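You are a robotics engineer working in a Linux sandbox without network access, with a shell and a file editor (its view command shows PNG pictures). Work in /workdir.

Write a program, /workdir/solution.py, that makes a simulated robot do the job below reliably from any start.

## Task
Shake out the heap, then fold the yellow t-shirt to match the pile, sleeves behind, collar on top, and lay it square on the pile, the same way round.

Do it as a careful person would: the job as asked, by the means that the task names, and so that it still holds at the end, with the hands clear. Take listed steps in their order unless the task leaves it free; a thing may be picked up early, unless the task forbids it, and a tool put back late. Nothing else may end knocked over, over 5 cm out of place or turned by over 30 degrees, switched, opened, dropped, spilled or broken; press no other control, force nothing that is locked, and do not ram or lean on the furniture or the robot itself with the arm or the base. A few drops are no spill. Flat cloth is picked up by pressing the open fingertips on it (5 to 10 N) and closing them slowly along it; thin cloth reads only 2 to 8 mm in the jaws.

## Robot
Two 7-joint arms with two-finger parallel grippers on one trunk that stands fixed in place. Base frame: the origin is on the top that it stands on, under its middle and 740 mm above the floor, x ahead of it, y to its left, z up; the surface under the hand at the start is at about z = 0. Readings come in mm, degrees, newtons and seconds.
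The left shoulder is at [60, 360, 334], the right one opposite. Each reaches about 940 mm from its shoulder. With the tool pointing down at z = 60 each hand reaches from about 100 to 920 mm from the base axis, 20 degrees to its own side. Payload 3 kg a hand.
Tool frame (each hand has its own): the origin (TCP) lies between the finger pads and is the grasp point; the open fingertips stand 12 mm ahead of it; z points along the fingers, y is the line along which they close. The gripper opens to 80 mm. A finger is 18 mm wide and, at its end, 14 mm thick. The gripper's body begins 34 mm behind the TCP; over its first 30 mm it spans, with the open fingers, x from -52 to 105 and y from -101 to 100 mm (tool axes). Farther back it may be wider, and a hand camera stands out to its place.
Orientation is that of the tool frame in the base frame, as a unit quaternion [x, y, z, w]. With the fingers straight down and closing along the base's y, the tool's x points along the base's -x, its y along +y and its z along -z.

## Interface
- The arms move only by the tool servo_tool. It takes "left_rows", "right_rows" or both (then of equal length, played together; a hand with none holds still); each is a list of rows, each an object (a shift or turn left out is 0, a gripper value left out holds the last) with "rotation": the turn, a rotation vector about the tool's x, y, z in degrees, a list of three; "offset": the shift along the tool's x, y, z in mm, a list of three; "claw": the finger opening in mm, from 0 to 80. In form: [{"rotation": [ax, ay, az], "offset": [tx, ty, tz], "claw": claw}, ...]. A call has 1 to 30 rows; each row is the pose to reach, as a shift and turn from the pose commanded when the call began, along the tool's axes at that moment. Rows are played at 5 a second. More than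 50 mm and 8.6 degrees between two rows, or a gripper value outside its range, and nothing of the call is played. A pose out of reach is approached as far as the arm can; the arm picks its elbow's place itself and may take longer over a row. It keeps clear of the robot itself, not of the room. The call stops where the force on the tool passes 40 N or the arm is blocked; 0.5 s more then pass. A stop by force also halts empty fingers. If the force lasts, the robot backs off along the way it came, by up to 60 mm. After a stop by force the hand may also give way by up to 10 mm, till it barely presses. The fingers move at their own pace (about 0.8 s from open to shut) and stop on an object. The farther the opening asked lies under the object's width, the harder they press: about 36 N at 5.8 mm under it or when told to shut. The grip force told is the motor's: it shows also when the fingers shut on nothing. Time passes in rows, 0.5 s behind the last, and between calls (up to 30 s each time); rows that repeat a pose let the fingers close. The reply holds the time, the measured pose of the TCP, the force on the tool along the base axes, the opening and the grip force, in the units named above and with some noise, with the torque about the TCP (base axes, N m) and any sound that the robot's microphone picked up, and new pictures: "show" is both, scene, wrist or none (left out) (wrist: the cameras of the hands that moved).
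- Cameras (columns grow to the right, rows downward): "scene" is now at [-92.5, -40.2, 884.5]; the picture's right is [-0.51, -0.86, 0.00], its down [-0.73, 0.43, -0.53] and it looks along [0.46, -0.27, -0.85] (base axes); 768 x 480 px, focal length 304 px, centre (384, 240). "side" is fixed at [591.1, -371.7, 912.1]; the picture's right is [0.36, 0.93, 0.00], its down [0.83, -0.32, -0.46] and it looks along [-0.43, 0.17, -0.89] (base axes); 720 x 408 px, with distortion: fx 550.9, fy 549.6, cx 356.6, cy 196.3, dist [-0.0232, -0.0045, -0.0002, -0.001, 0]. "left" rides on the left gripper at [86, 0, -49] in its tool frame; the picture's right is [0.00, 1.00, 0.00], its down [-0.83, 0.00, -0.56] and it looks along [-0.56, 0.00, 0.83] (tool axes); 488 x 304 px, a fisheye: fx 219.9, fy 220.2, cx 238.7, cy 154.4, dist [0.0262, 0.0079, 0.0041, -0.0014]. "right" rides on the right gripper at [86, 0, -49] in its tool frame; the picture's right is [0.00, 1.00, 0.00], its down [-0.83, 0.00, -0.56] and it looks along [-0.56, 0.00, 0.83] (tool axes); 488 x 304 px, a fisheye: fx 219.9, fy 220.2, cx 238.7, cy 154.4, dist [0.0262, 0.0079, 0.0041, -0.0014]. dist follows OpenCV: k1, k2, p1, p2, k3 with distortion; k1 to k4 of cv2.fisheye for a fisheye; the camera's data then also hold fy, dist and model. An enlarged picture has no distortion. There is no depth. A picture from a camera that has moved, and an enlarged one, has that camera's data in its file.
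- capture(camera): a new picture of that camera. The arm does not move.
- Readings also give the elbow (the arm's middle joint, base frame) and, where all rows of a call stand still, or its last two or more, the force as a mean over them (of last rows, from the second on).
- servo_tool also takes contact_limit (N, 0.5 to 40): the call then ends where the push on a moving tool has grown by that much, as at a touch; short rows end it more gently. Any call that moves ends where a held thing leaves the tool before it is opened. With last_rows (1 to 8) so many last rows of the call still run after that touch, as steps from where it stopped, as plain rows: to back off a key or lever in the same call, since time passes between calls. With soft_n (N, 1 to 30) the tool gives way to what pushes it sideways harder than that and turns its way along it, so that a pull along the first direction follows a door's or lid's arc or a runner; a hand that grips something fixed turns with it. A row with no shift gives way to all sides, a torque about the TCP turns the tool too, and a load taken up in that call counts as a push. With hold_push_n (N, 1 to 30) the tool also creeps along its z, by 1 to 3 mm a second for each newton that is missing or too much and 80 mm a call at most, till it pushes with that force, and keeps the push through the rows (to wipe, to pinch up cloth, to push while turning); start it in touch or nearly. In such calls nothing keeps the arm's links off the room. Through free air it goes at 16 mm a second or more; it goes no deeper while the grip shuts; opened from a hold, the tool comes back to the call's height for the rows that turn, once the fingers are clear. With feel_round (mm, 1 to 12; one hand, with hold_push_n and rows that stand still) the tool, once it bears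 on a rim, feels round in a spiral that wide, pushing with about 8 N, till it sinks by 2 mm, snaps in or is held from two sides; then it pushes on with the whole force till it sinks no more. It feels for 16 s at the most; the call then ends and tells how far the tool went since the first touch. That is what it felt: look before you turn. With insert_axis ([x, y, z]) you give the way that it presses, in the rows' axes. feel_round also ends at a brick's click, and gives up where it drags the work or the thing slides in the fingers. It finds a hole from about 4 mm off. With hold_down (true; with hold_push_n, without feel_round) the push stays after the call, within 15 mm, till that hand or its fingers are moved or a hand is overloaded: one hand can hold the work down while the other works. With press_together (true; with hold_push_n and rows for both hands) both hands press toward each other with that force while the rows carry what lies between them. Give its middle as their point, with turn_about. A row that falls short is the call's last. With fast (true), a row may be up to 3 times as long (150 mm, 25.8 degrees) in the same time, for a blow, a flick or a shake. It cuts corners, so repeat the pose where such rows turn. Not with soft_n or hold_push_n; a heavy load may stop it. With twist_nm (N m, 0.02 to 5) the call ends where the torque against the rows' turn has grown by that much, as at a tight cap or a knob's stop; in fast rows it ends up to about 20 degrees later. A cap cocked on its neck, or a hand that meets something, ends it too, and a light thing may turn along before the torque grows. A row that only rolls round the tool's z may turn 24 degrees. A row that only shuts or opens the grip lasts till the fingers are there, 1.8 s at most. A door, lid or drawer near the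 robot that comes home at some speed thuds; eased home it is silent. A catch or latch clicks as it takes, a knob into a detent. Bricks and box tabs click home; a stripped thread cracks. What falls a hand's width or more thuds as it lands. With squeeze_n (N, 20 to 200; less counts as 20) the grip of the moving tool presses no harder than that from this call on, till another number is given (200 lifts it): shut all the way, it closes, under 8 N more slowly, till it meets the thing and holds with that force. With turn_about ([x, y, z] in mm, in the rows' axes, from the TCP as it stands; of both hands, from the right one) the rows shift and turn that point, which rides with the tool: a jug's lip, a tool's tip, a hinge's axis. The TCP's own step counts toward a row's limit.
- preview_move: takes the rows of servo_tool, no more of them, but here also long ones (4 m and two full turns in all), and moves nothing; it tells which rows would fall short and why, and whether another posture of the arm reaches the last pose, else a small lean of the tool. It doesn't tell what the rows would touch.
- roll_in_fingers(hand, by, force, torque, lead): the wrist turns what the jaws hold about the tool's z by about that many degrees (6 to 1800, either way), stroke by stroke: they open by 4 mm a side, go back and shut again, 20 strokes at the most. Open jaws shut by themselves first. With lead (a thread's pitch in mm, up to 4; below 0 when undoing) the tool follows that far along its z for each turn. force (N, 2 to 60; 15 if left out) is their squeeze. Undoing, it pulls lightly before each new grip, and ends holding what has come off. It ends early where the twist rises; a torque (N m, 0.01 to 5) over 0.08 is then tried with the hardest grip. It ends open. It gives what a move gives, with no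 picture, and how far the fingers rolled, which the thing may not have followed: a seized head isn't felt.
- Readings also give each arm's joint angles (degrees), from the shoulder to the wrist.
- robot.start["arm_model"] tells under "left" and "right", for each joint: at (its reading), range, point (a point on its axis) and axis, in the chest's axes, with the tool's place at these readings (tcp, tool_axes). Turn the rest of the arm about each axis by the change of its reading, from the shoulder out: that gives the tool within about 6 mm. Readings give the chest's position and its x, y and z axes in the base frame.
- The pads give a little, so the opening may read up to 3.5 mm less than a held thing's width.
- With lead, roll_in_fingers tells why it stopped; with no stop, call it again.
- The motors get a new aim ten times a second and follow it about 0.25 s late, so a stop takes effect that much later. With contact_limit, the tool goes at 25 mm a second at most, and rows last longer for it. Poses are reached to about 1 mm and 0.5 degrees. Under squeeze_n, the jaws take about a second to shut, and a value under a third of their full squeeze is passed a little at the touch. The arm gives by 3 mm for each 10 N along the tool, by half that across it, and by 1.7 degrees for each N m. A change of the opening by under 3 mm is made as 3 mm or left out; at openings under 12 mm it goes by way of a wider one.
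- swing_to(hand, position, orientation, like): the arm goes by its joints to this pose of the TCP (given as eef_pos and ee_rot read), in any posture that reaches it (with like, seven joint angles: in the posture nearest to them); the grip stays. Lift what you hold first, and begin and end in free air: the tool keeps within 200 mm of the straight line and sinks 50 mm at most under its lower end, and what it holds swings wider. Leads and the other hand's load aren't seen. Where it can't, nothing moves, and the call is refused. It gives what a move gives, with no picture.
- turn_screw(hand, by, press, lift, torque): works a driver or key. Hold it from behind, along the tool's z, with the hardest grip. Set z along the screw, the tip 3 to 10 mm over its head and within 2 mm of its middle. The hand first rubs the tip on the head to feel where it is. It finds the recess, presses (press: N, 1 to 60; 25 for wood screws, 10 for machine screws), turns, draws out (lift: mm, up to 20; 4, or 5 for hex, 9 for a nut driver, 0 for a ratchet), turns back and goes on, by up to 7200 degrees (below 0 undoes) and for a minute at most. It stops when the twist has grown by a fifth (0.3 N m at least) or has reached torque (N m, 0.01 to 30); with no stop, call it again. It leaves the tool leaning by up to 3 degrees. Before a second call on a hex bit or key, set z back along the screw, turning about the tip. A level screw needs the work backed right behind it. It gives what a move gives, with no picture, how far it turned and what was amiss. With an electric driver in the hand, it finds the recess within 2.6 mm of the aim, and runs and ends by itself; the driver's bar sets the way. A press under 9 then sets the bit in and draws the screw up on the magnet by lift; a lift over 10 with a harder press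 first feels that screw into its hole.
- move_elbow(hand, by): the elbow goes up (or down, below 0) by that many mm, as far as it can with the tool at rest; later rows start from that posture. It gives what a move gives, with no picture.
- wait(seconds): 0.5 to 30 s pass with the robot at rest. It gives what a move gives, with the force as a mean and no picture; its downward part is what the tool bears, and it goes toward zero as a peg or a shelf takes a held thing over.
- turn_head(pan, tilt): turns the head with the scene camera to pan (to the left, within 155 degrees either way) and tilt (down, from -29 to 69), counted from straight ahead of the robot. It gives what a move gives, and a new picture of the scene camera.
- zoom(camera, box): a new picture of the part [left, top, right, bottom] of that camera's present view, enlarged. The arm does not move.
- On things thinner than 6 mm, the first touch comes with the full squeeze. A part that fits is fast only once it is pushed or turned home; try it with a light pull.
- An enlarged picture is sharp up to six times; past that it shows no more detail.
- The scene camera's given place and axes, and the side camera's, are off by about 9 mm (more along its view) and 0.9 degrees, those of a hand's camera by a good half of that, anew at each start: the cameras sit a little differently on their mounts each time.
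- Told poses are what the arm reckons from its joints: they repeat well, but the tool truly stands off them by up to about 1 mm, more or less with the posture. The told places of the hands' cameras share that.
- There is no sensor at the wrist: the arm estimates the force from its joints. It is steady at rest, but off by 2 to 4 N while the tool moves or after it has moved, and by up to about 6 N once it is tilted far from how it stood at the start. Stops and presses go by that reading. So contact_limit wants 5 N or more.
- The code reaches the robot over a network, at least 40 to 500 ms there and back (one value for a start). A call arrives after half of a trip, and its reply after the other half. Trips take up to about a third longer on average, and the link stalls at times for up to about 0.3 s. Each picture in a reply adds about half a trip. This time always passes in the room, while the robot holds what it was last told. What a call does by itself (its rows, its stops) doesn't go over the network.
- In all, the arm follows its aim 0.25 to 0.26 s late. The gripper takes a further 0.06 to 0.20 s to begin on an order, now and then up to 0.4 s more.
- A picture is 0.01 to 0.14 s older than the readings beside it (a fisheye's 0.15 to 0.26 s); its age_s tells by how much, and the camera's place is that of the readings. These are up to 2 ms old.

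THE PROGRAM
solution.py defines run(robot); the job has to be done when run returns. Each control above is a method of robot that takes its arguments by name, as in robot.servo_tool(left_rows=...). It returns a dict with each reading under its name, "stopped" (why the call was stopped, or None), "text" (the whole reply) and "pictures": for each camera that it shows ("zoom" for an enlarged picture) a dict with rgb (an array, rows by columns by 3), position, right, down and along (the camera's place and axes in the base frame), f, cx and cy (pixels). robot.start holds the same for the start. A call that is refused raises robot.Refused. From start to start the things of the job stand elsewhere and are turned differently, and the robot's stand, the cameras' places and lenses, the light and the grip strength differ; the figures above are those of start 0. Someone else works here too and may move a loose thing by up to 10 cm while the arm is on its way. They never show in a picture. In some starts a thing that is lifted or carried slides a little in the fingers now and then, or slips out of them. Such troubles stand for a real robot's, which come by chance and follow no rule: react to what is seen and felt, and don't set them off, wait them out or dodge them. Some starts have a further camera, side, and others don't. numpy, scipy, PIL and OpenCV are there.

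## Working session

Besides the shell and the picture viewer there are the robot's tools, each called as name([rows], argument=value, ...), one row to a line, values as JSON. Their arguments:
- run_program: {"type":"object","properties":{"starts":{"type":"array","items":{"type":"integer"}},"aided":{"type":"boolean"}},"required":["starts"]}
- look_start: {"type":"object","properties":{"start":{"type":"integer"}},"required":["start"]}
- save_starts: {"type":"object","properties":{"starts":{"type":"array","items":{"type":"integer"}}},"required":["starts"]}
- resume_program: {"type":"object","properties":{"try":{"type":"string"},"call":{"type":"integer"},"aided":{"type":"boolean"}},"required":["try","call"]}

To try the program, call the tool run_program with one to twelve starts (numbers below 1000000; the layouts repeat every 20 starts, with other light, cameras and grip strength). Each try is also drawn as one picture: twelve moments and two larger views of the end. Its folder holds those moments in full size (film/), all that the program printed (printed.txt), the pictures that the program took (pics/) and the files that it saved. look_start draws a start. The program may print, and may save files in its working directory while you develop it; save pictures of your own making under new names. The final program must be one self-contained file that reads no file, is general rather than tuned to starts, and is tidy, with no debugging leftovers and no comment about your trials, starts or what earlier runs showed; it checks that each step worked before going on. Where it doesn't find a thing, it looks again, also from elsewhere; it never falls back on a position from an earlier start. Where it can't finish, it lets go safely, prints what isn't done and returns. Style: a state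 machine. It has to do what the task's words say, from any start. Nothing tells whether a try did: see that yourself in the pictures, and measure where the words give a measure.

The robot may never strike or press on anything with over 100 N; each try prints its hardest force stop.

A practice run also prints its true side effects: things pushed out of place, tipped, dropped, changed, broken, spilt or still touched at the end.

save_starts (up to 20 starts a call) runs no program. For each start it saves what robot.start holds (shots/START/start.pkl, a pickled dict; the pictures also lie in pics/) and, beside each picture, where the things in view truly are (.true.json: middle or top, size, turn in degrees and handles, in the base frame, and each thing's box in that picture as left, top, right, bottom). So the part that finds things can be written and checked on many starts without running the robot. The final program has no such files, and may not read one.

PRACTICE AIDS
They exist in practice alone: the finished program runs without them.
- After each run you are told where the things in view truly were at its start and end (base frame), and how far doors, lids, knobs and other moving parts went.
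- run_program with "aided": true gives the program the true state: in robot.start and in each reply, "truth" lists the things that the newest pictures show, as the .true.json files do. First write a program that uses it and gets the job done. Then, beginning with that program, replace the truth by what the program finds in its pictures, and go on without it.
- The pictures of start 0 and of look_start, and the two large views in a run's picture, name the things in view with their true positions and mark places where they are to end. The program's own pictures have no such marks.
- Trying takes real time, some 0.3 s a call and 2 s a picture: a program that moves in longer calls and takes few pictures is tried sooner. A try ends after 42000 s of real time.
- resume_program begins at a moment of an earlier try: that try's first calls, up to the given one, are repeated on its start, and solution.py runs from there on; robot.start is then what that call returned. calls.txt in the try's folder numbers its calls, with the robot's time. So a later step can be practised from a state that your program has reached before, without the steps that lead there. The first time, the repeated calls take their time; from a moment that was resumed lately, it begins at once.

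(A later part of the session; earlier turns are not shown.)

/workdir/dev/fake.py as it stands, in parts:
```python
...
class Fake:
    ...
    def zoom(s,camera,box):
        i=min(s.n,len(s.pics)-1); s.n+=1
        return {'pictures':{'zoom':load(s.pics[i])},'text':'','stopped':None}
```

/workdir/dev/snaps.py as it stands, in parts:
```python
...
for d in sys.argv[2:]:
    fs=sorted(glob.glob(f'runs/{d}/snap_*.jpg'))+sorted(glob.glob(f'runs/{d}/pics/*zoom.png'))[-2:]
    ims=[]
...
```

```bash
cd /workdir; ls runs/017_start15; cat runs/017_start15/log.txt | cut -c1-260 | tail -60; cat dev/t_move.py; cat dev/mkexp.py; cat dev/dry2.py
```

```text
calls.txt
film
film.png
fit_01.json
fit_02.json
fit_03.json
fit_04.json
fit_05.json
fit_06.json
log.txt
pics
printed.txt
snap_317.0_over.jpg
snap_321.0_down.jpg
solution.py
top_01.json
top_01.png
top_02.json
top_02.png
top_03.json
top_03.png
top_04.json
top_04.png
top_05.json
top_05.png
top_06.json
top_06.png
top_07.json
top_07.png
top_08.json
top_08.png
top_09.json
top_09.png
  swing_to  r4078 s216 l[450,380,300] w44.9 f[0,-4,2] q[-32,-29,28] el[6,282,646] r[306,-587,130] w45.2 f[0,1,3] q[-4,-14,-45] el[37,-417,655] 
  swing_to  r4088 s220 l[486,-313,130] w44.9 f[-1,-2,1] q[56,64,2] el[234,91,398] r[306,-587,130] w45.2 f[0,1,3] q[-4,-14,-45] el[37,-417,655] 
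  servo_tool r4105 s222 l[471,-300,22] w33.5 f[2,0,3] q[56,69,3] el[236,87,373] r[290,-569,21] w33.9 f[0,0,2] q[-19,18,-8] el[222,-427,610] 
  servo_tool r4175 s224 l[472,-301,15] w2.3 f[0,-2,9] q[57,70,3] el[236,86,365] r[290,-569,16] w3.1 f[0,1,9] q[-21,19,-5] el[227,-433,605] 
  servo_tool r4286 s228 l[420,-213,430] w2.3 f[2,-1,2] q[59,23,-2] el[164,190,592] r[421,-537,433] w2.7 f[-2,0,-1] q[17,-35,-34] el[-49,-440,631] 
  servo_tool r4333 s230 l[420,-188,432] w2.0 f[1,-4,2] q[58,18,-2] el[155,212,609] r[420,-564,434] w2.7 f[1,2,0] q[16,-34,-36] el[-45,-441,633] stopped in row 4 (right hand): the force on the tool changed by as much as was a
  servo_tool r4349 s231 l[420,-190,434] w2.0 f[1,-3,1] q[58,18,-2] el[156,211,608] r[420,-560,435] w2.7 f[0,1,0] q[16,-34,-36] el[-45,-441,633] 
  servo_tool r4441 s235 l[420,-190,435] w2.3 f[1,-4,2] q[56,18,2] el[159,213,608] r[420,-560,436] w2.7 f[-1,1,0] q[16,-34,-36] el[-46,-441,632] 
  servo_tool r4590 s240 l[202,-191,24] w2.0 f[2,-4,1] q[76,35,0] el[120,120,547] r[266,-557,24] w2.7 f[0,3,2] q[-9,15,-21] el[210,-413,619] 
  servo_tool r4630 s243 l[220,-208,130] w44.9 f[0,-2,0] q[74,24,0] el[115,165,590] r[284,-575,129] w45.2 f[0,0,-1] q[1,-18,-52] el[9,-426,650] 
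INSPECT
  swing_to  r4639 s247 l[450,380,300] w44.9 f[1,-2,0] q[-32,-29,28] el[5,281,646] r[284,-575,129] w45.2 f[0,0,0] q[1,-18,-52] el[9,-426,650] 
  swing_to  r4650 s251 l[450,380,300] w44.9 f[1,-2,1] q[-32,-29,28] el[5,281,646] r[490,-370,561] w45.2 f[1,0,-2] q[7,4,-8] el[164,-359,644] 
  wait      r4652 s252 l[450,380,300] w44.9 f[1,-2,1] q[-32,-29,28] el[5,281,646] r[490,-371,560] w45.2 f[1,0,-2] q[7,4,-8] el[164,-360,644] 
look 7 [([[272, -545, 26], [475, -537, 2], [550, -232, 5], [293, -226, 11]], [324, -126, 2], 0.79, 31.0)]
   landmarks (np.int64(73), np.int64(107)) 358 print 4171.5 area 118912.5
   -> fold line [[408, -159], [421, -514]]
FOLD_SIDES
   foothold [0, 0] [0, 0] yaws [-90, 92]
  swing_to  r4663 s256 l[450,380,300] w44.9 f[0,-2,1] q[-32,-29,28] el[5,281,646] r[421,-515,130] w45.2 f[-1,1,0] q[-18,-2,-6] el[125,-389,653] 
  swing_to  r4672 s259 l[408,-159,130] w44.9 f[1,-1,1] q[57,33,1] el[190,158,555] r[421,-515,130] w45.2 f[-1,1,0] q[-18,-2,-6] el[125,-389,653] 
  servo_tool r4682 s260 l[408,-159,21] w33.9 f[-1,-1,3] q[57,45,1] el[213,124,501] r[421,-515,21] w33.9 f[-2,-1,2] q[-23,20,0] el[232,-433,602] 
  servo_tool r4731 s263 l[408,-158,16] w3.5 f[-1,1,10] q[56,45,1] el[215,124,498] r[421,-515,15] w3.1 f[-2,0,5] q[-23,22,0] el[237,-435,598] 
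  servo_tool r4781 s266 l[424,-127,382] w3.1 f[1,-2,-1] q[48,9,6] el[141,258,634] r[517,-470,383] w2.7 f[0,-1,1] q[-16,-16,2] el[56,-355,661] 
  servo_tool r4811 s267 l[420,-110,386] w3.1 f[0,-6,-1] q[47,6,6] el[131,271,640] r[522,-490,385] w2.7 f[-1,4,1] q[-17,-14,1] el[66,-360,661] stopped in row 3 (right hand): the force on the tool changed by as much as was a
  servo_tool r4822 s268 l[420,-111,385] w3.1 f[0,-4,-1] q[47,6,6] el[132,270,640] r[521,-486,385] w2.7 f[0,1,0] q[-17,-14,1] el[63,-359,661] 
  servo_tool r4865 s271 l[420,-111,385] w3.1 f[2,-2,0] q[45,6,8] el[133,271,640] r[520,-487,385] w2.7 f[-1,1,-1] q[-16,-14,0] el[62,-360,661] 
  servo_tool r4956 s278 l[404,-83,23] w3.1 f[0,-3,1] q[47,36,6] el[228,170,540] r[592,-423,22] w2.7 f[-1,1,2] q[-8,32,1] el[294,-390,560] 
  servo_tool r4976 s280 l[403,-82,127] w30.4 f[-1,-1,0] q[45,24,8] el[194,209,591] r[591,-423,126] w30.0 f[1,0,-1] q[-9,17,2] el[229,-383,612] 
INSPECT
  swing_to  r4981 s283 l[450,380,300] w30.4 f[1,-3,0] q[-32,-29,28] el[6,281,646] r[592,-423,126] w30.0 f[1,0,0] q[-9,17,2] el[229,-383,612] 
  swing_to  r4987 s286 l[450,380,300] w30.4 f[1,-3,0] q[-32,-28,28] el[7,281,646] r[490,-370,561] w30.0 f[1,0,-1] q[3,4,-4] el[164,-361,643] 
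  wait      r4989 s287 l[450,380,300] w30.4 f[0,-3,0] q[-32,-28,28] el[7,281,646] r[490,-370,561] w30.0 f[1,0,-1] q[3,4,-4] el[165,-361,643] 
look 8 [([[477, -486, 2], [562, -458, 4], [333, -218, 18], [406, -221, 1]], [332, -96, 2], 0.5, 32.0)]
   strip 441 x 178 heading -61 fill 0.92 slope -0.005 collar -1.8712140017676009 [430, -281] [[-80.0, 82.0], [-84.0, 85.0], [-86.0, 87.0], [-89.0, 87.0], [-90.0, 86.0], [-88.0, 87.0], [-84.0, 87.0]]
   -> middle [[495, -252], [370, -320]]
LAY_ON_PILE
  swing_to  r4997 s291 l[450,380,300] w30.4 f[0,-3,0] q[-32,-28,28] el[7,281,646] r[410,-4,472] w30.0 f[1,-2,0] q[45,-23,-6] el[30,-401,657] 
  wait      r4998 s292 l[450,380,300] w30.4 f[1,-3,0] q[-32,-28,28] el[7,281,646] r[410,-4,472] w30.0 f[1,-2,0] q[45,-23,-6] el[30,-401,657] 
  swing_to  r5002 s293 l[450,380,300] w30.4 f[0,-3,0] q[-32,-28,28] el[6,281,646] r[377,13,391] w30.0 f[0,-1,1] q[59,-24,-13] el[49,-415,656] 
  wait      r5004 s294 l[450,380,300] w30.4 f[1,-3,0] q[-32,-28,28] el[7,281,646] r[377,13,391] w30.0 f[0,-1,1] q[59,-24,-13] el[49,-415,656] 
  swing_to  r5007 s296 l[450,380,300] w30.4 f[0,-3,0] q[-32,-28,28] el[7,281,647] r[498,14,391] w30.0 f[0,0,0] q[57,-6,-22] el[108,-343,657] 
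  wait      r5008 s297 l[450,380,300] w30.4 f[0,-3,0] q[-32,-28,28] el[7,281,647] r[498,14,391] w30.0 f[0,0,1] q[57,-7,-21] el[107,-343,657] 
pile [435.5  96.4] 98.9 223 x 182 h 35.0 -70.0 [{'name': 'folded teal t-shirt', 'centre': [436.0, 98.0, 39.0], 'size': [189.0, 229.0, 21.0], 'yaw': 96.0, 'tilt': 0, 'foot_top_z': [29.0, 50.0]}]
  swing_to  r5017 s302 l[450,380,300] w30.4 f[0,-3,0] q[-32,-28,28] el[7,281,647] r[427,-506,129] w30.0 f[0,2,2] q[-13,-2,-9] el[127,-388,652] 
  swing_to  r5023 s305 l[515,-250,130] w30.4 f[2,0,2] q[44,55,11] el[269,137,449] r[427,-505,129] w30.0 f[0,2,2] q[-13,-2,-9] el[127,-388,652] 
  servo_tool r5033 s307 l[495,-253,21] w38.2 f[2,-2,1] q[45,64,11] el[274,123,403] r[370,-320,22] w37.8 f[1,0,2] q[6,16,0] el[223,-344,616] 
  servo_tool r5073 s310 l[496,-254,17] w5.5 f[4,-1,8] q[45,64,11] el[275,123,399] r[370,-320,16] w5.1 f[0,1,9] q[6,18,0] el[233,-344,611] 
  servo_tool r5118 s312 l[494,-252,245] w5.5 f[2,0,-1] q[40,52,18] el[271,150,468] r[370,-320,248] w5.1 f[1,0,-2] q[-1,-31,8] el[-31,-347,647] 
  servo_tool r5195 s317 l[297,148,301] w5.5 f[2,-3,0] q[31,-36,10] el[-50,409,638] r[318,6,302] w4.7 f[1,1,-1] q[35,-18,14] el[30,-357,659] 
  servo_tool r5314 s321 l[521,181,72] w5.5 f[0,0,6] q[-1,24,20] el[262,337,589] r[542,40,71] w4.7 f[1,1,2] q[26,39,11] el[288,-229,528] 
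  servo_tool r5691 s329 l[520,181,174] w36.3 f[1,0,0] q[-3,11,22] el[198,337,629] r[541,40,175] w36.7 f[1,1,-1] q[25,29,12] el[255,-249,571] 
CHECK_PILE
  swing_to  r5701 s330 l[450,380,300] w36.3 f[1,-3,0] q[-32,-29,28] el[5,281,646] r[541,40,175] w36.7 f[0,0,0] q[25,29,12] el[255,-249,571] 
  swing_to  r5723 s336 l[450,380,300] w36.3 f[1,-3,0] q[-32,-29,28] el[5,281,646] r[435,12,391] w36.7 f[1,0,-1] q[58,-16,-18] el[76,-383,659] 
  wait      r5728 s336 l[450,380,300] w36.3 f[1,-3,0] q[-32,-29,28] el[5,281,646] r[435,12,391] w36.7 f[1,0,-1] q[58,-16,-18] el[76,-383,659] 
look 9 [([[403, 46, 51], [361, 186, 46], [419, 100, 62], [424, 64, 59]], [339, 102, 51], 0.29, 97.0)]
final 230 x 206 fill 0.85 turn -1.2 off [ 9.3 14.7]
  swing_to  r5738 s339 l[450,380,300] w36.3 f[1,-3,0] q[-32,-29,28] el[5,281,646] r[456,-192,205] w36.7 f[1,1,1] q[62,-11,-50] el[112,-398,654] 
  wait      r5743 s340 l[450,380,300] w36.3 f[1,-3,0] q[-32,-29,28] el[5,281,646] r[456,-192,205] w36.7 f[1,1,1] q[62,-11,-50] el[112,-398,654] 
import sys,glob,json,time,numpy as np,cv2,io,os,types
sys.path.insert(0,'/workdir/dev')
import main as M
from fake import Fake
os.makedirs('/tmp/w',exist_ok=True); os.chdir('/tmp/w')
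M.LOG=open('log.txt','w')
P=sorted(glob.glob('/workdir/runs/007_start2/pics/*zoom.png'))
f=Fake(P[:5]+[P[6],P[5],P[6]],2); job=M.Job(f)
print('survey'); job.survey(); print(job.pile.middle,job.pile.heading,job.pile_height,job.border,f.s['time_s'])
job.pile_height=39; job.find_pile=lambda:None; job.variant=0
A=np.array
def go(name,*g):
    t=f.s['time_s']; print(name,g); job.view(M.OVER_WORK,0,5); job.outline=types.SimpleNamespace(foothold=lambda p,y,o:p); job.grips=[A(x,float) for x in g]; getattr(job,name)(); print('   sim %.0f s'%(f.s['time_s']-t))
go('drag_out',(400,-300)); go('drag_out',(290,-400)); go('drag_out',(560,-620)); go('drag_out',(240,-140))
go('spread',(430,-170),(420,-590)); go('spread',(230,-130),(560,-520)); go('spread',(540,-200),(290,-590)); go('spread',(230,-130),(290,-590))
go('turn_over',(520,-200),(520,-570)); go('fold_sides',(400,-160),(470,-510))
for c,h in (((366,38),-30),((444,169),24),((366,169),24),((444,38),-30),((366,38),24),((366,169),-30)):
    job.pile.middle=A(c,float); job.pile.heading=h; print(c,h)
    go("lay_on_pile",(483,-268),(369,-332))
"""solution.py = main.py + saved job states (by time) + an experiment's run()."""
import sys,re,glob,json
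states={}
for spec in sys.argv[2:]:
    d,call=spec.split(":"); d="runs/"+d
    log=open(d+"/log.txt").read()
    mount=eval(re.search(r"^mount (.*)$",log,re.M)[1])
    m=re.findall(r"^pile \[\s*(\S+)\s+(\S+)\s*\] (\S+) (\d+) x (\d+) h (\S+) (\S+)",log,re.M)[-1]
    t=[float(l.split()[1]) for l in open(d+"/calls.txt") if l.split()[0]==call][0]
    states[t]=(spec,mount,[float(x) for x in m])
src=open("dev/main.py").read()+'''

STATES = %r


def restored(robot):
    global LOG; LOG = open("log.txt", "w")
    job = Job(robot)
    name, mount, (x, y, heading, length, width, height, border) = STATES[min(STATES, key=lambda t: abs(t - robot.start["time_s"]))]
    job.error, job.pile_height, job.border = np.array(mount), height, border
    job.pile = Oblong.__new__(Oblong)
    job.pile.middle, job.pile.heading, job.pile.length, job.pile.width = np.array([x, y]), heading - 90, length, width
    job.name = name
    say("mount", mount); say("pile", job.pile.middle, "%%.1f %%.0f x %%.0f h %%.1f" %% (heading, length, width, height), border)
    return job

''' % states + open(sys.argv[1]).read()
open("solution.py","w").write(src)
compile(src,"s","exec"); print(states)

P = {}
def close_pair(middle, height, span, heading):
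    along = direction(heading)
    places = {"left": middle + along * span / 2, "right": middle - along * span / 2}
    apart = {"left": along * np.interp(heading, [25, 60], [12, P["l"]]),
             "right": along * np.interp(heading, [25, 60], [-1, P["r"]])}
    common = np.interp(height, [40, 130], [0, 1]) * sum(
        easing_lean(hand, places[hand] + WRIST * np.radians(apart[hand]), height) for hand in HANDS)
    common = common * min(1, P["cap"] / (np.linalg.norm(common) + 1e-9))
    return {hand: pose(hand, places[hand], height, yaw, common + apart[hand])
            for hand, yaw in zip(HANDS, (heading - 180, heading))}

def run(robot):
    global LOG; LOG = open("log.txt", "w")
    arms = Arms(robot); A = np.array
    Arms.report = lambda self, tag: None
    def line(tag):
        s = arms.readings
        say("  ", tag, " ".join("%s%s q%s el%s" % (h[0], ri(s[h + "_eef_pos"]), ri(s[h + "_joint angles"]), ri(s[h + "_elbow"])) for h in HANDS).replace(", ", ","))
    def bad():
        s = arms.readings
        return s["left_elbow"][1] > 455 or s["right_elbow"][0] < -125 or s["left_elbow"][0] < -125
    rng = np.random.default_rng(int(abs(robot.start["left_eef_pos"][0]) * 1000 + abs(robot.start["right_eef_pos"][1]) * 10))
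    arms.park_left()
    for trial in range(7):
        (x, y, h) = [(366, 169, 20), (366, 169, 20), (373, 139, 22), (368, 160, -10), (366, 38, -14), (370, 58, -30), (385, 170, 5)][trial]
        P.update(zip("lr", [(6, -6), (0, -12), (9, -9), (3, -16)][rng.integers(4)]), cap=[15, 25, 35][rng.integers(3)])
        extra = [25, 45][rng.integers(2)]
        span, begin, middle = 130, 29, A([426., -300])
        say("TRIAL", (x, y, h), dict(P), extra)
        try:
            hover = close_pair(middle, 250, span, begin)
            arms.swing("right", (hover["right"][0] + [40, -200, 0], hover["right"][1]))
            arms.swing("left", hover["left"])
            arms.move(hover); line("hang")
            place = lambda a: A([x, y]) + a * direction(h)
            near, far, top, heading, clear = -111 - extra, 96, 50, h + 90, 250
            over = place(near)
            way = [close_pair(middle + (over - middle) * part, clear + (top + 5) * min(1, 2 * part), span, begin + (heading - begin) * min(1, 1.3 * part)) for part in (0.2, 0.4, 0.6, 0.8, 0.9, 1)]
            way += [close_pair(place(near + (far - near) * math.sin(a)), top + 30 + (clear - top - 18) * math.cos(a), span, heading) for a in np.linspace(0, math.pi / 2, 11)]
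            result = "OK"
            for i, w in enumerate(way):
                arms.move(w, stride=35); line(str(i))
                if bad():
                    result = "BAD %d" % i; break
            say("RESULT", (x, y, h), dict(P), extra, result)
        except Trouble as t:
            say("RESULT", (x, y, h), dict(P), extra, "TROUBLE", str(t)[:100])
        try:
            p, r = arms.pose("right")
            arms.move({"right": (A([420., -200, 300]), r)}, may_stop=True)
            arms.swing("right", pose("right", (420, -450), 300, 0))
            arms.swing("left", pose("left", (450, 380), 310, 0))
        except Trouble as t:
            say("RESET", str(t)[:100]); return
```

```bash
cd /workdir; cat dev/sheet.py; cat dev/t_opt.py; cat dev/util.py; cat dev/e13.py; cat dev/strips.py; nproc; free -g
```

```text
"""python3 dev/sheet.py out.png RUN start... : one row per start, one tile per look at the shirt."""
import sys,glob,json,cv2,numpy as np,re,os
sys.path.insert(0,'/workdir/dev')
import main as M
SC=float(os.environ.get('SC',0.5)); FIRST=int(os.environ.get('FIRST',1)); N=int(os.environ.get('N',8))
def tiles(d):
    log=open(d+'/log.txt').read(); out=[]
    for part in re.split(r'^look ',log,flags=re.M)[1:]:
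        k=int(part.split()[0]); im=cv2.imread(f'{d}/top_{k:02d}.png'); j=json.load(open(f'{d}/top_{k:02d}.json')); org=np.array(j['origin'])
        im=np.clip(im*(235/np.percentile(im,99)),0,255).astype(np.uint8)
        px=lambda q:tuple(((org-np.array(q[:2]))/1.5)[::-1].round().astype(int).tolist())
        sc=0
        if os.path.exists(f'{d}/fit_{k:02d}.json'):
            sc,a,o=json.load(open(f'{d}/fit_{k:02d}.json'))
            if sc>650: cv2.polylines(im,[np.array([px(q) for q in np.vstack([M.PATTERN,M.PATTERN[::-1]*[-1,1]])@M.turn_matrix(a).T+o])],True,(255,0,0),1)
        op=''
        for t in j['truth']:
            if 'own_corners' in t:
                op=t['lies_open']
                for p,c in zip(t['own_corners']+[t['neck']],'HHTTN'): cv2.putText(im,c,(px(p)[0]-8,px(p)[1]+8),0,0.8,(0,0,0) if c!='T' else (255,0,255),2)
        m=re.search(r'-> ([a-z ]+) (\[.*)',part)
        if m:
            for q,c in zip(json.loads(m[2])[::-1],((0,0,255),(0,160,0))): cv2.circle(im,px(q),7,c,-1)
        im=im[30:400]
        cv2.putText(im,'%s.%d %s %d %s'%(d.split('start')[-1],k,m[1][:6] if m else '',sc,op),(5,26),0,0.9,(255,255,255),2)
        if 'TROUBLE' in part: cv2.putText(im,'TROUBLE',(5,360),0,0.9,(0,0,255),2)
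        out.append(cv2.resize(im,None,fx=SC,fy=SC,interpolation=cv2.INTER_AREA))
    return out
if __name__=='__main__':
    rows=[tiles(f'/workdir/runs/{sys.argv[2]}_start{n}')[FIRST-1:FIRST-1+N] for n in sys.argv[3:]]
    n=max(map(len,rows)); z=np.zeros_like(next(r for r in rows if r)[0])
    cv2.imwrite(sys.argv[1],np.vstack([np.hstack(r+[z]*(n-len(r))) for r in rows]))
"""python3 dev/t_opt.py RUN start.look[:last] ... : what the present policy would choose on saved top views."""
import sys,glob,json,time,numpy as np,cv2,io,os,types
sys.path.insert(0,'/workdir/dev')
import main as M
os.makedirs('/tmp/w',exist_ok=True); os.chdir('/tmp/w')
def view(run,n,k):
    d=f'/workdir/runs/{run}_start{n}'; v=M.TopView.__new__(M.TopView); v.origin=np.array(json.load(open(f'{d}/top_{k:02d}.json'))['origin'])
    rgb=cv2.imread(f'{d}/top_{k:02d}.png')[:,:,::-1].copy(); org=v.origin
    def resample(c,h):
        v.origin=org; v.places=org-1.5*np.moveaxis(np.mgrid[:420,:534],0,-1); return rgb
    v.resample=resample; M.TopView.__init__(v,types.SimpleNamespace(position=[0,org[1]-400]),5); return v
if __name__=='__main__':
    ims=[]
    for a in sys.argv[2:]:
        a,_,last=a.partition(':'); n,k=map(int,a.split('.')); M.LOG=io.StringIO()
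        job=M.Job(types.SimpleNamespace(start={})); job.border=-70; job.pile=types.SimpleNamespace(width=181,length=221); job.variant=int(os.environ.get('V',0))
        job.history=[last.replace('_',' ')] if last else []
        v=view(sys.argv[1],n,k); job.view=lambda *a:v; job.arms.t0=time.time(); job.inspect(); o=job.outline
        im=np.clip(v.rgb*(230/np.percentile(v.rgb,99)),0,255).astype(np.uint8)
        px=lambda q:tuple(((v.origin-q)/1.5)[::-1].round().astype(int).tolist())
        sc,an,org=json.load(open('fit_00.json'))
        cv2.polylines(im,[np.array([px(q) for q in np.vstack([M.PATTERN,M.PATTERN[::-1]*[-1,1]])@M.turn_matrix(an).T+org])],True,(0,0,255),1)
        g=job.grips; yaw=M.bearing(g[0]-g[1]) if len(g)>1 else M.bearing(g[0]-M.BASE['right'])
        for q,c in zip(g[::-1],((255,0,0),(0,160,0))):
            f=o.foothold(q,yaw); cv2.circle(im,px(q),2,(0,0,0),-1)
            for sg in(-1,1): cv2.circle(im,px(f+sg*20*M.direction(yaw+90)),5,c,-1)
        cv2.putText(im,'%s %s %d'%(a,job.hold,sc),(5,30),0,1,(255,255,255),2)
        ims.append(cv2.resize(im,None,fx=.6,fy=.6,interpolation=cv2.INTER_AREA))
        if os.environ.get('LOG'): print(a,M.LOG.getvalue())
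    ims+=[np.zeros_like(ims[0])]*(-len(ims)%6)
    cv2.imwrite('/tmp/a.png',np.vstack([np.hstack(ims[i:i+6]) for i in range(0,len(ims),6)])[:,:,::-1])
import json, sys, numpy as np, cv2
sys.path.insert(0,'/workdir/dev')
from base import Cam
def load(path):
    path=path[:-4] if path.endswith('.png') else path
    d=json.load(open(path+'.json')); d['rgb']=cv2.imread(path+'.png')[:,:,::-1].copy()
    return d
def cam(path): return Cam(load(path))
def grid(im,x1,y1,res,step=100):
    im=im.copy()
    for x in range(-1000,1500,step):
        r=int(round((x1-x)/res))
        if 0<=r<im.shape[0]:
            im[r,::4]=(255,255,255); cv2.putText(im,str(x),(0,r),0,0.35,(255,255,0))
    for y in range(-1500,1500,step):
        c=int(round((y1-y)/res))
        if 0<=c<im.shape[1]:
            im[::4,c]=(255,255,255); cv2.putText(im,str(y),(c,10),0,0.35,(255,255,0))
    return im
def save(p,im): cv2.imwrite(p,im[:,:,::-1] if im.ndim==3 else im)
def watch(arms, tag):
    p = arms.call("capture", camera="right")["pictures"]["right"]
    cv2.imwrite(f"snap_{arms.readings['time_s']:05.1f}_{tag}.jpg", p["rgb"][::-1, 391:87:-1, ::-1])


def close_pair(middle, height, span, heading):
    along = direction(heading)
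    left, right = middle + along * span / 2, middle - along * span / 2
    apart = np.interp(heading, [15, 60], [9, 6]), np.interp(heading, [15, 60], [5, 6])
    common = easing_lean("left", left + along * WRIST * math.sin(math.radians(apart[0])), height) * np.interp(height, [30, 120], [0, 1])
    return {"left": pose("left", left, height, heading - 180, common + along * apart[0]),
            "right": pose("right", right, height, heading, common - along * apart[1])}


def pinch(self, grips, opening=38, push=9):
    hover = raised(grips, HOVER)
    room = max(0, SWING_ROOM - distance(grips["left"][0], grips["right"][0])) if "left" in grips else 0
    self.swing("right", (hover["right"][0] + [0.2 * room, -room, 0], hover["right"][1]))
    if "left" in grips:
        self.swing("left", hover["left"])
    self.move(hover, *(raised(grips, height) for height in (60, 35, 22)), claw=opening)
    self.shut = set(grips)
    self.play([self.shifted(grips, 0)] * 4, [opening] * 3 + [0], hold_push_n=push)
    self.check_hold()
Arms.pinch = pinch


def run(robot):
    job = restored(robot)
    arms, pile = job.arms, job.pile
    strip = Oblong(job.view(OVER_WORK, 0, 5).shirt())
    place = strip.place(100 - strip.length / 2, strip.flanks(130).mean())
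    yaw = strip.heading + 90
    arms.pinch({"right": pose("right", place, 0, yaw)}, 32)
    arms.move({"right": pose("right", place, 26, yaw)}, {"right": pose("right", place + 50 * direction(112), 28, yaw + 3)},
              {"right": pose("right", place + 110 * direction(122), 24, yaw + 14)}, stride=25)
    arms.release(["right"], 34)
    strip = Oblong(job.view(OVER_WORK, 0, 5).shirt())
    flanks = strip.flanks(222)
    middle, span, begin = strip.place(222 - strip.length / 2, flanks.mean()), np.ptp(flanks) - 34, strip.heading + 90
    say("strip", strip.length, strip.width, strip.heading, middle, span)
    grips = close_pair(middle, 20, span, begin)
    arms.pinch({hand: (position * [1, 1, 0], rotation) for hand, (position, rotation) in grips.items()})
    arms.move(*(close_pair(middle, height, span, begin) for height in (40, 80, 130, 190, 250)), stride=25)
    watch(arms, "hang")
    top, heading = job.pile_height + 11, pile.heading + 90
    a, b = -pile.length / 2 - 10, pile.length / 2 - 18
    over = pile.place(a)
    arms.move(*(close_pair(middle + (over - middle) * part, 250 + 55 * min(1, 2 * part), span, begin + (heading - begin) * min(1, 1.3 * part))
                for part in (0.2, 0.4, 0.6, 0.8, 1, 1, 1)), stride=30)
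    watch(arms, "over")
    path = [(a, 262)] + [(a + (b - a) * math.sin(t), top + 24 + (262 - top - 24) * math.cos(t)) for t in np.linspace(0, math.pi / 2, 11)[1:]]
    goals = [close_pair(pile.place(along), height, span, heading) for along, height in path]
    arms.move(*goals[:6], stride=35)
    watch(arms, "mid")
    arms.move(*goals[6:], stride=35)
    watch(arms, "down")
    arms.release(HANDS, 36)
    job.check_pile()
import sys,re,glob,json,numpy as np
for d in sorted(glob.glob(f"runs/{sys.argv[1]}_start*")):
    L=open(d+"/log.txt").read().splitlines()
    for i,l in enumerate(L):
        m=re.match(r"   strip (\d+) x (\d+) heading (\S+) .*? \[(\d+), (-?\d+)\] (.*)",l)
        if m:
            look=[x for x in L[:i] if x.startswith("look ")][-1]
            t=eval(look.split(" ",2)[2])[0]; h=np.radians(float(m[3])); c=np.array([int(m[4]),int(m[5])])
            loc=lambda p:(int((np.array(p[:2])-c)@[np.cos(h),np.sin(h)]),int((np.array(p[:2])-c)@[-np.sin(h),np.cos(h)]),p[2])
            print(d[9:],m[1],m[2],"hem",[loc(p) for p in t[0][:2]],"tips",[loc(p) for p in t[0][2:]],"neck",loc(t[1]),"top",t[3])
2
               total        used        free      shared  buff/cache   available
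Mem:               3           0           3           0           0           3
Swap:              0           0           0
```

View /workdir/runs/017_start15/film.png

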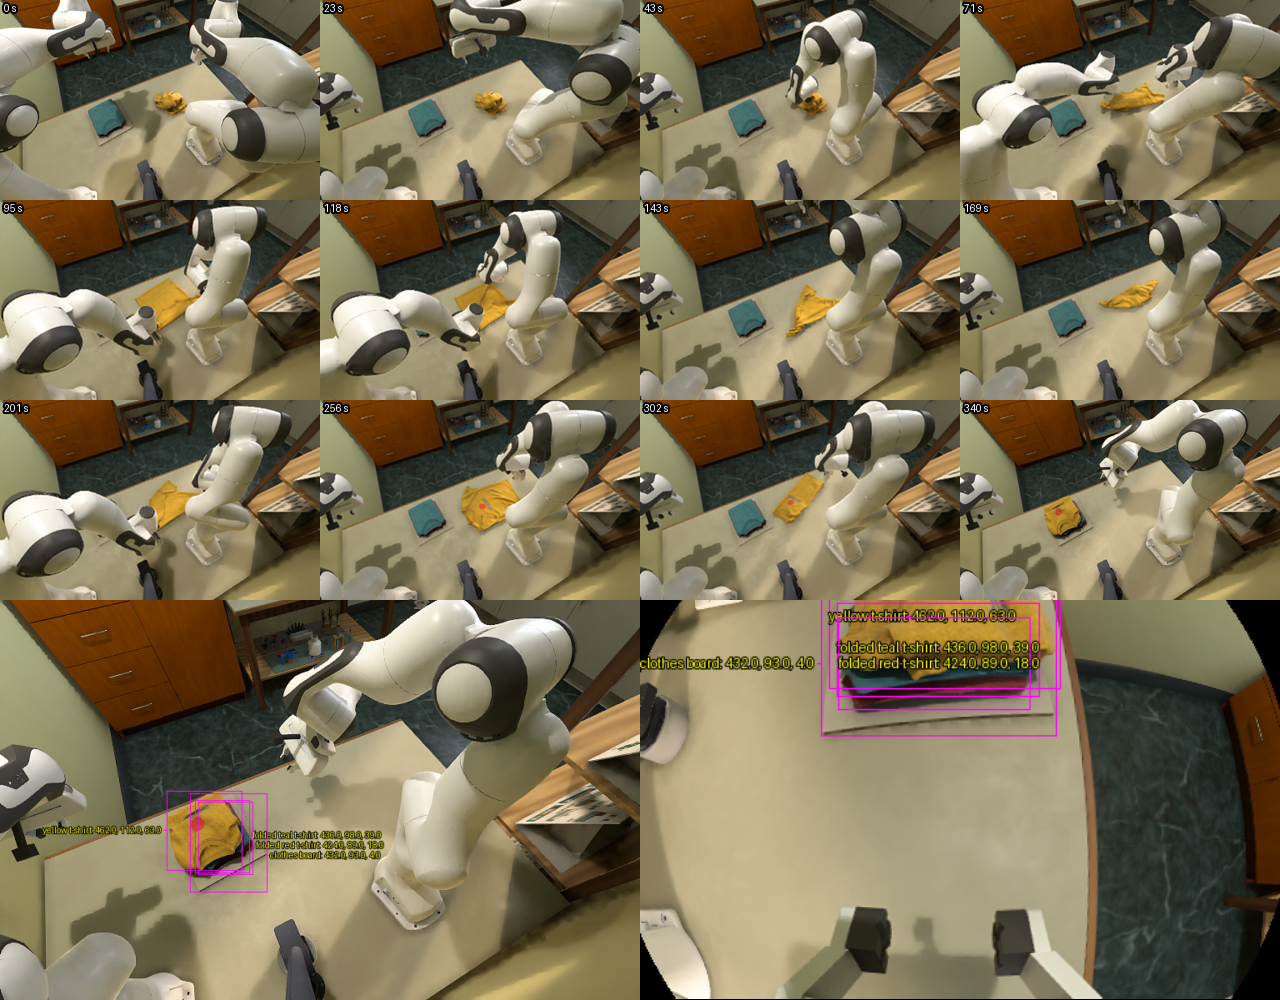

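```bash
cd /workdir; SC=0.41 N=9 FIRST=1 python3 dev/sheet.py /tmp/a.png 017 10 11 12 13 15 17; SC=0.41 N=9 FIRST=1 python3 dev/sheet.py /tmp/b.png 017 18 19 21 22 24 36; cat dev/fake.py
```

```text
"""A kinematic stand-in for the robot, to catch crashes and row limit errors before a slow run."""
import pickle, json, sys, os, numpy as np, cv2, glob
from scipy.spatial.transform import Rotation as Rot
sys.path.insert(0,'/workdir/dev')
from util import load
from base import Kin
class Refused(Exception): pass
class Fake:
    Refused=Refused
    def __init__(s, pics=(), start=0):
        s.start=pickle.load(open(f'/workdir/shots/{start}/start.pkl','rb')); s.s=dict(s.start); s.pics=list(pics); s.n=0
        s.K={h:Kin(s.start['arm_model'][h],np.array(s.start['chest position'])) for h in ('left','right')}
        s.q={h:s.K[h].at for h in s.K}; s.trace=[]
    def out(s,**k):
        o=dict(s.s); o.update(stopped=None,text='',pictures={}); o.update(k); return o
    def put(s,h,p,r,q0):
        q=s.K[h].ik(p,r,q0)
        if q is None: print('   IK?',h,p.round(),r.apply([0,0,1]).round(2),np.round(q0))
        else:
            s.q[h]=q; e=s.K[h].fk(q)[2][3]; s.s[h+'_elbow']=e.tolist(); s.s[h+'_joint angles']=q.tolist()
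            if e[0]<-110: print('   ELBOW',h,p.round(),e.round())
            m=np.minimum(q-s.K[h].rng[:,0],s.K[h].rng[:,1]-q)
            if m.min()<4: print('   LIMIT',h,p.round(),q.round())
        s.s[h+'_eef_pos']=p.tolist(); s.s[h+'_ee_rot']=r.as_quat().tolist()
    def servo_tool(s,left_rows=None,right_rows=None,fast=False,**k):
        if left_rows and right_rows: assert len(left_rows)==len(right_rows)
        for h,rows in (('left',left_rows),('right',right_rows)):
            if not rows: continue
            assert len(rows)<=30
            p0=np.array(s.s[h+'_eef_pos']); r0=Rot.from_quat(s.s[h+'_ee_rot']); pp,rp=p0,r0
            for row in rows:
                p=p0+r0.apply(row.get('offset',[0,0,0])); r=r0*Rot.from_rotvec(row.get('rotation',[0,0,0]),degrees=True)
                f=3 if fast else 1
                assert np.linalg.norm(p-pp)<=50*f and np.degrees((r*rp.inv()).magnitude())<=8.6*f,(np.linalg.norm(p-pp),np.degrees((r*rp.inv()).magnitude()))
                pp,rp=p,r
                s.put(h,p,r,s.q[h]); s.trace.append((h,p,r))
                if 'claw' in row: s.s[h+'_grip_width']=max(row['claw'],3.0)
                if 'contact_limit' in k and row is rows[min(3,len(rows)-1)]: break
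            if 'hold_push_n' in k: s.s[h+'_eef_pos'][2]=12.5
        s.s['time_s']+=0.7+0.2*len(left_rows or right_rows)
        return s.out()
    def preview_move(s,**k): return {'text':'every row is in reach'}
    def wait(s,seconds): return s.out()
    def move_elbow(s,hand,by): return s.out()
    def swing_to(s,hand,position,orientation,like=None):
        s.put(hand,np.array(position),Rot.from_quat(orientation),np.array(like))
        d=s.q[hand]-like
        if abs(d[[0,6]]).max()>35: print('   LIKE',hand,np.round(position),np.round(like),s.q[hand].round())
        s.s['time_s']+=2.5
        return s.out()
    def capture(s,camera): return {'pictures':{camera:{'rgb':np.zeros((304,488,3),np.uint8)}}}
    def zoom(s,camera,box):
        i=min(s.n,len(s.pics)-1); s.n+=1
        return {'pictures':{'zoom':load(s.pics[i])},'text':'','stopped':None}
```

View /tmp/a.png

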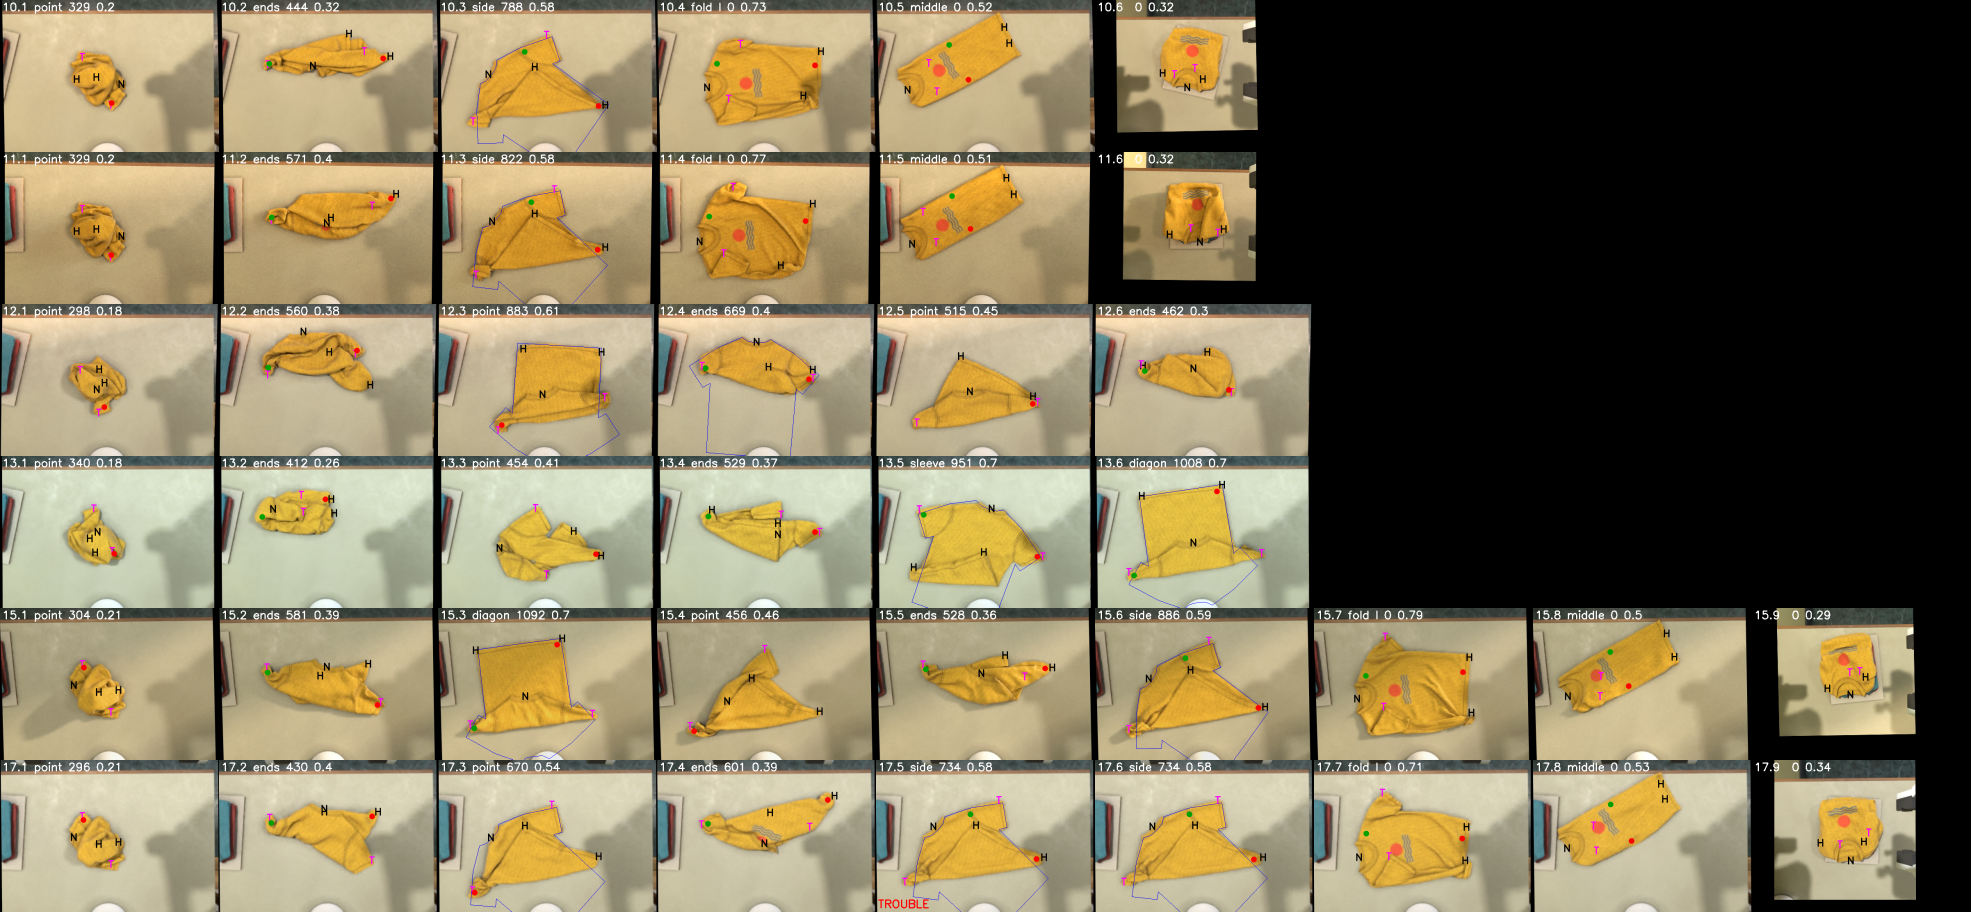

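View /tmp/b.png

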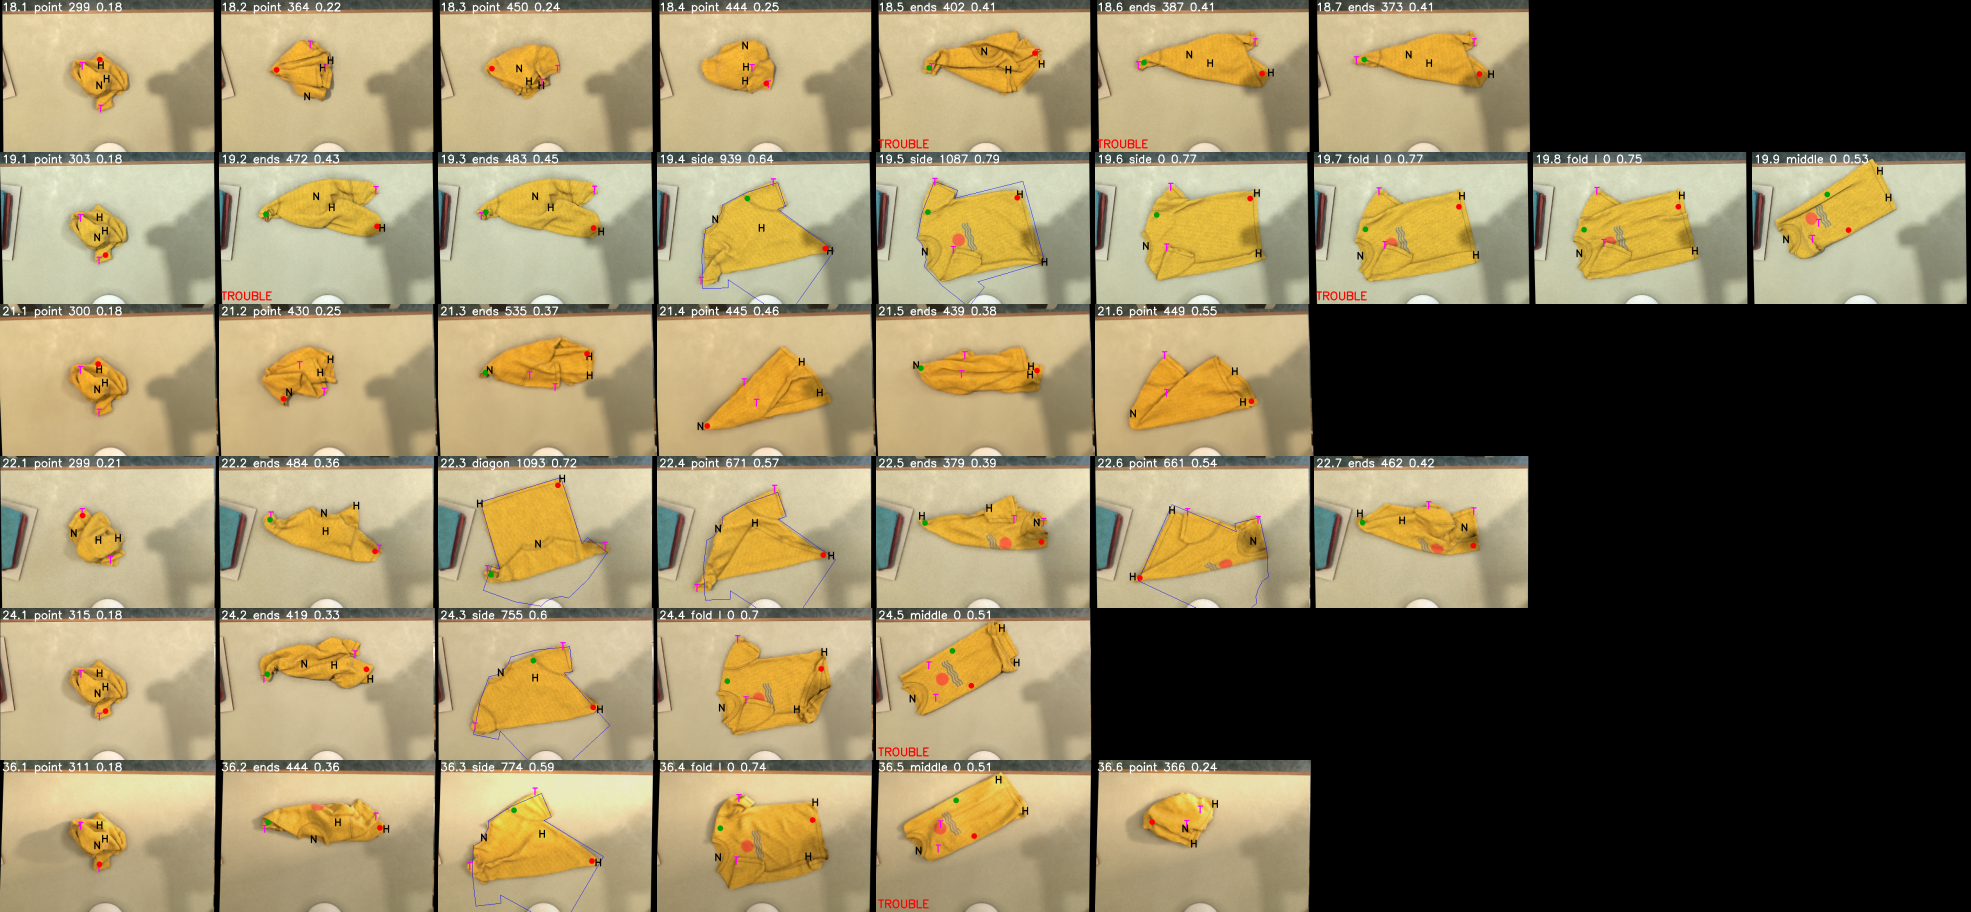

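```bash
cd /workdir; cat > dev/ends.py <<'EOF'
"""python3 dev/ends.py out.png RUN start... : strip, snaps and last pictures of each start."""
import sys,glob,cv2,numpy as np,re,json
rows=[]
H=300
def fit(im): 
    im=np.clip(im*(235/np.percentile(im,99)),0,255).astype(np.uint8)
    return cv2.resize(im,(int(im.shape[1]*H/im.shape[0]),H),interpolation=cv2.INTER_AREA)
for n in sys.argv[3:]:
    d=f'/workdir/runs/{sys.argv[2]}_start{n}'
    tops=sorted(glob.glob(d+'/top_*.png')); z=sorted(glob.glob(d+'/pics/*zoom.png'))
    ims=[cv2.imread(tops[-2])[40:330,60:380]] if len(tops)>1 else []
    ims+=[cv2.imread(p) for p in sorted(glob.glob(d+'/snap_*.jpg'))[-2:]]+[cv2.imread(p) for p in z[-2:]]
    r=np.hstack([fit(i) for i in ims]); cv2.putText(r,n,(5,25),0,0.9,(255,255,255),2); rows.append(r)
w=max(r.shape[1] for r in rows)
cv2.imwrite(sys.argv[1],np.vstack([np.pad(r,((0,0),(0,w-r.shape[1]),(0,0))) for r in rows]))
EOF
python3 dev/ends.py /tmp/a.png 017 10 11 15 17 19; grep -h "^final" runs/017_*/log.txt
```

```text
final 227 x 222 fill 0.85 turn 1.7 off [ 4.1 10.9]
final 245 x 224 fill 0.80 turn -86.8 off [ 8.9 -2.2]
final 230 x 206 fill 0.85 turn -1.2 off [ 9.3 14.7]
final 234 x 234 fill 0.84 turn -0.0 off [-2.3  0.3]
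final 264 x 237 fill 0.76 turn 82.5 off [-0.5 -2.7]
```

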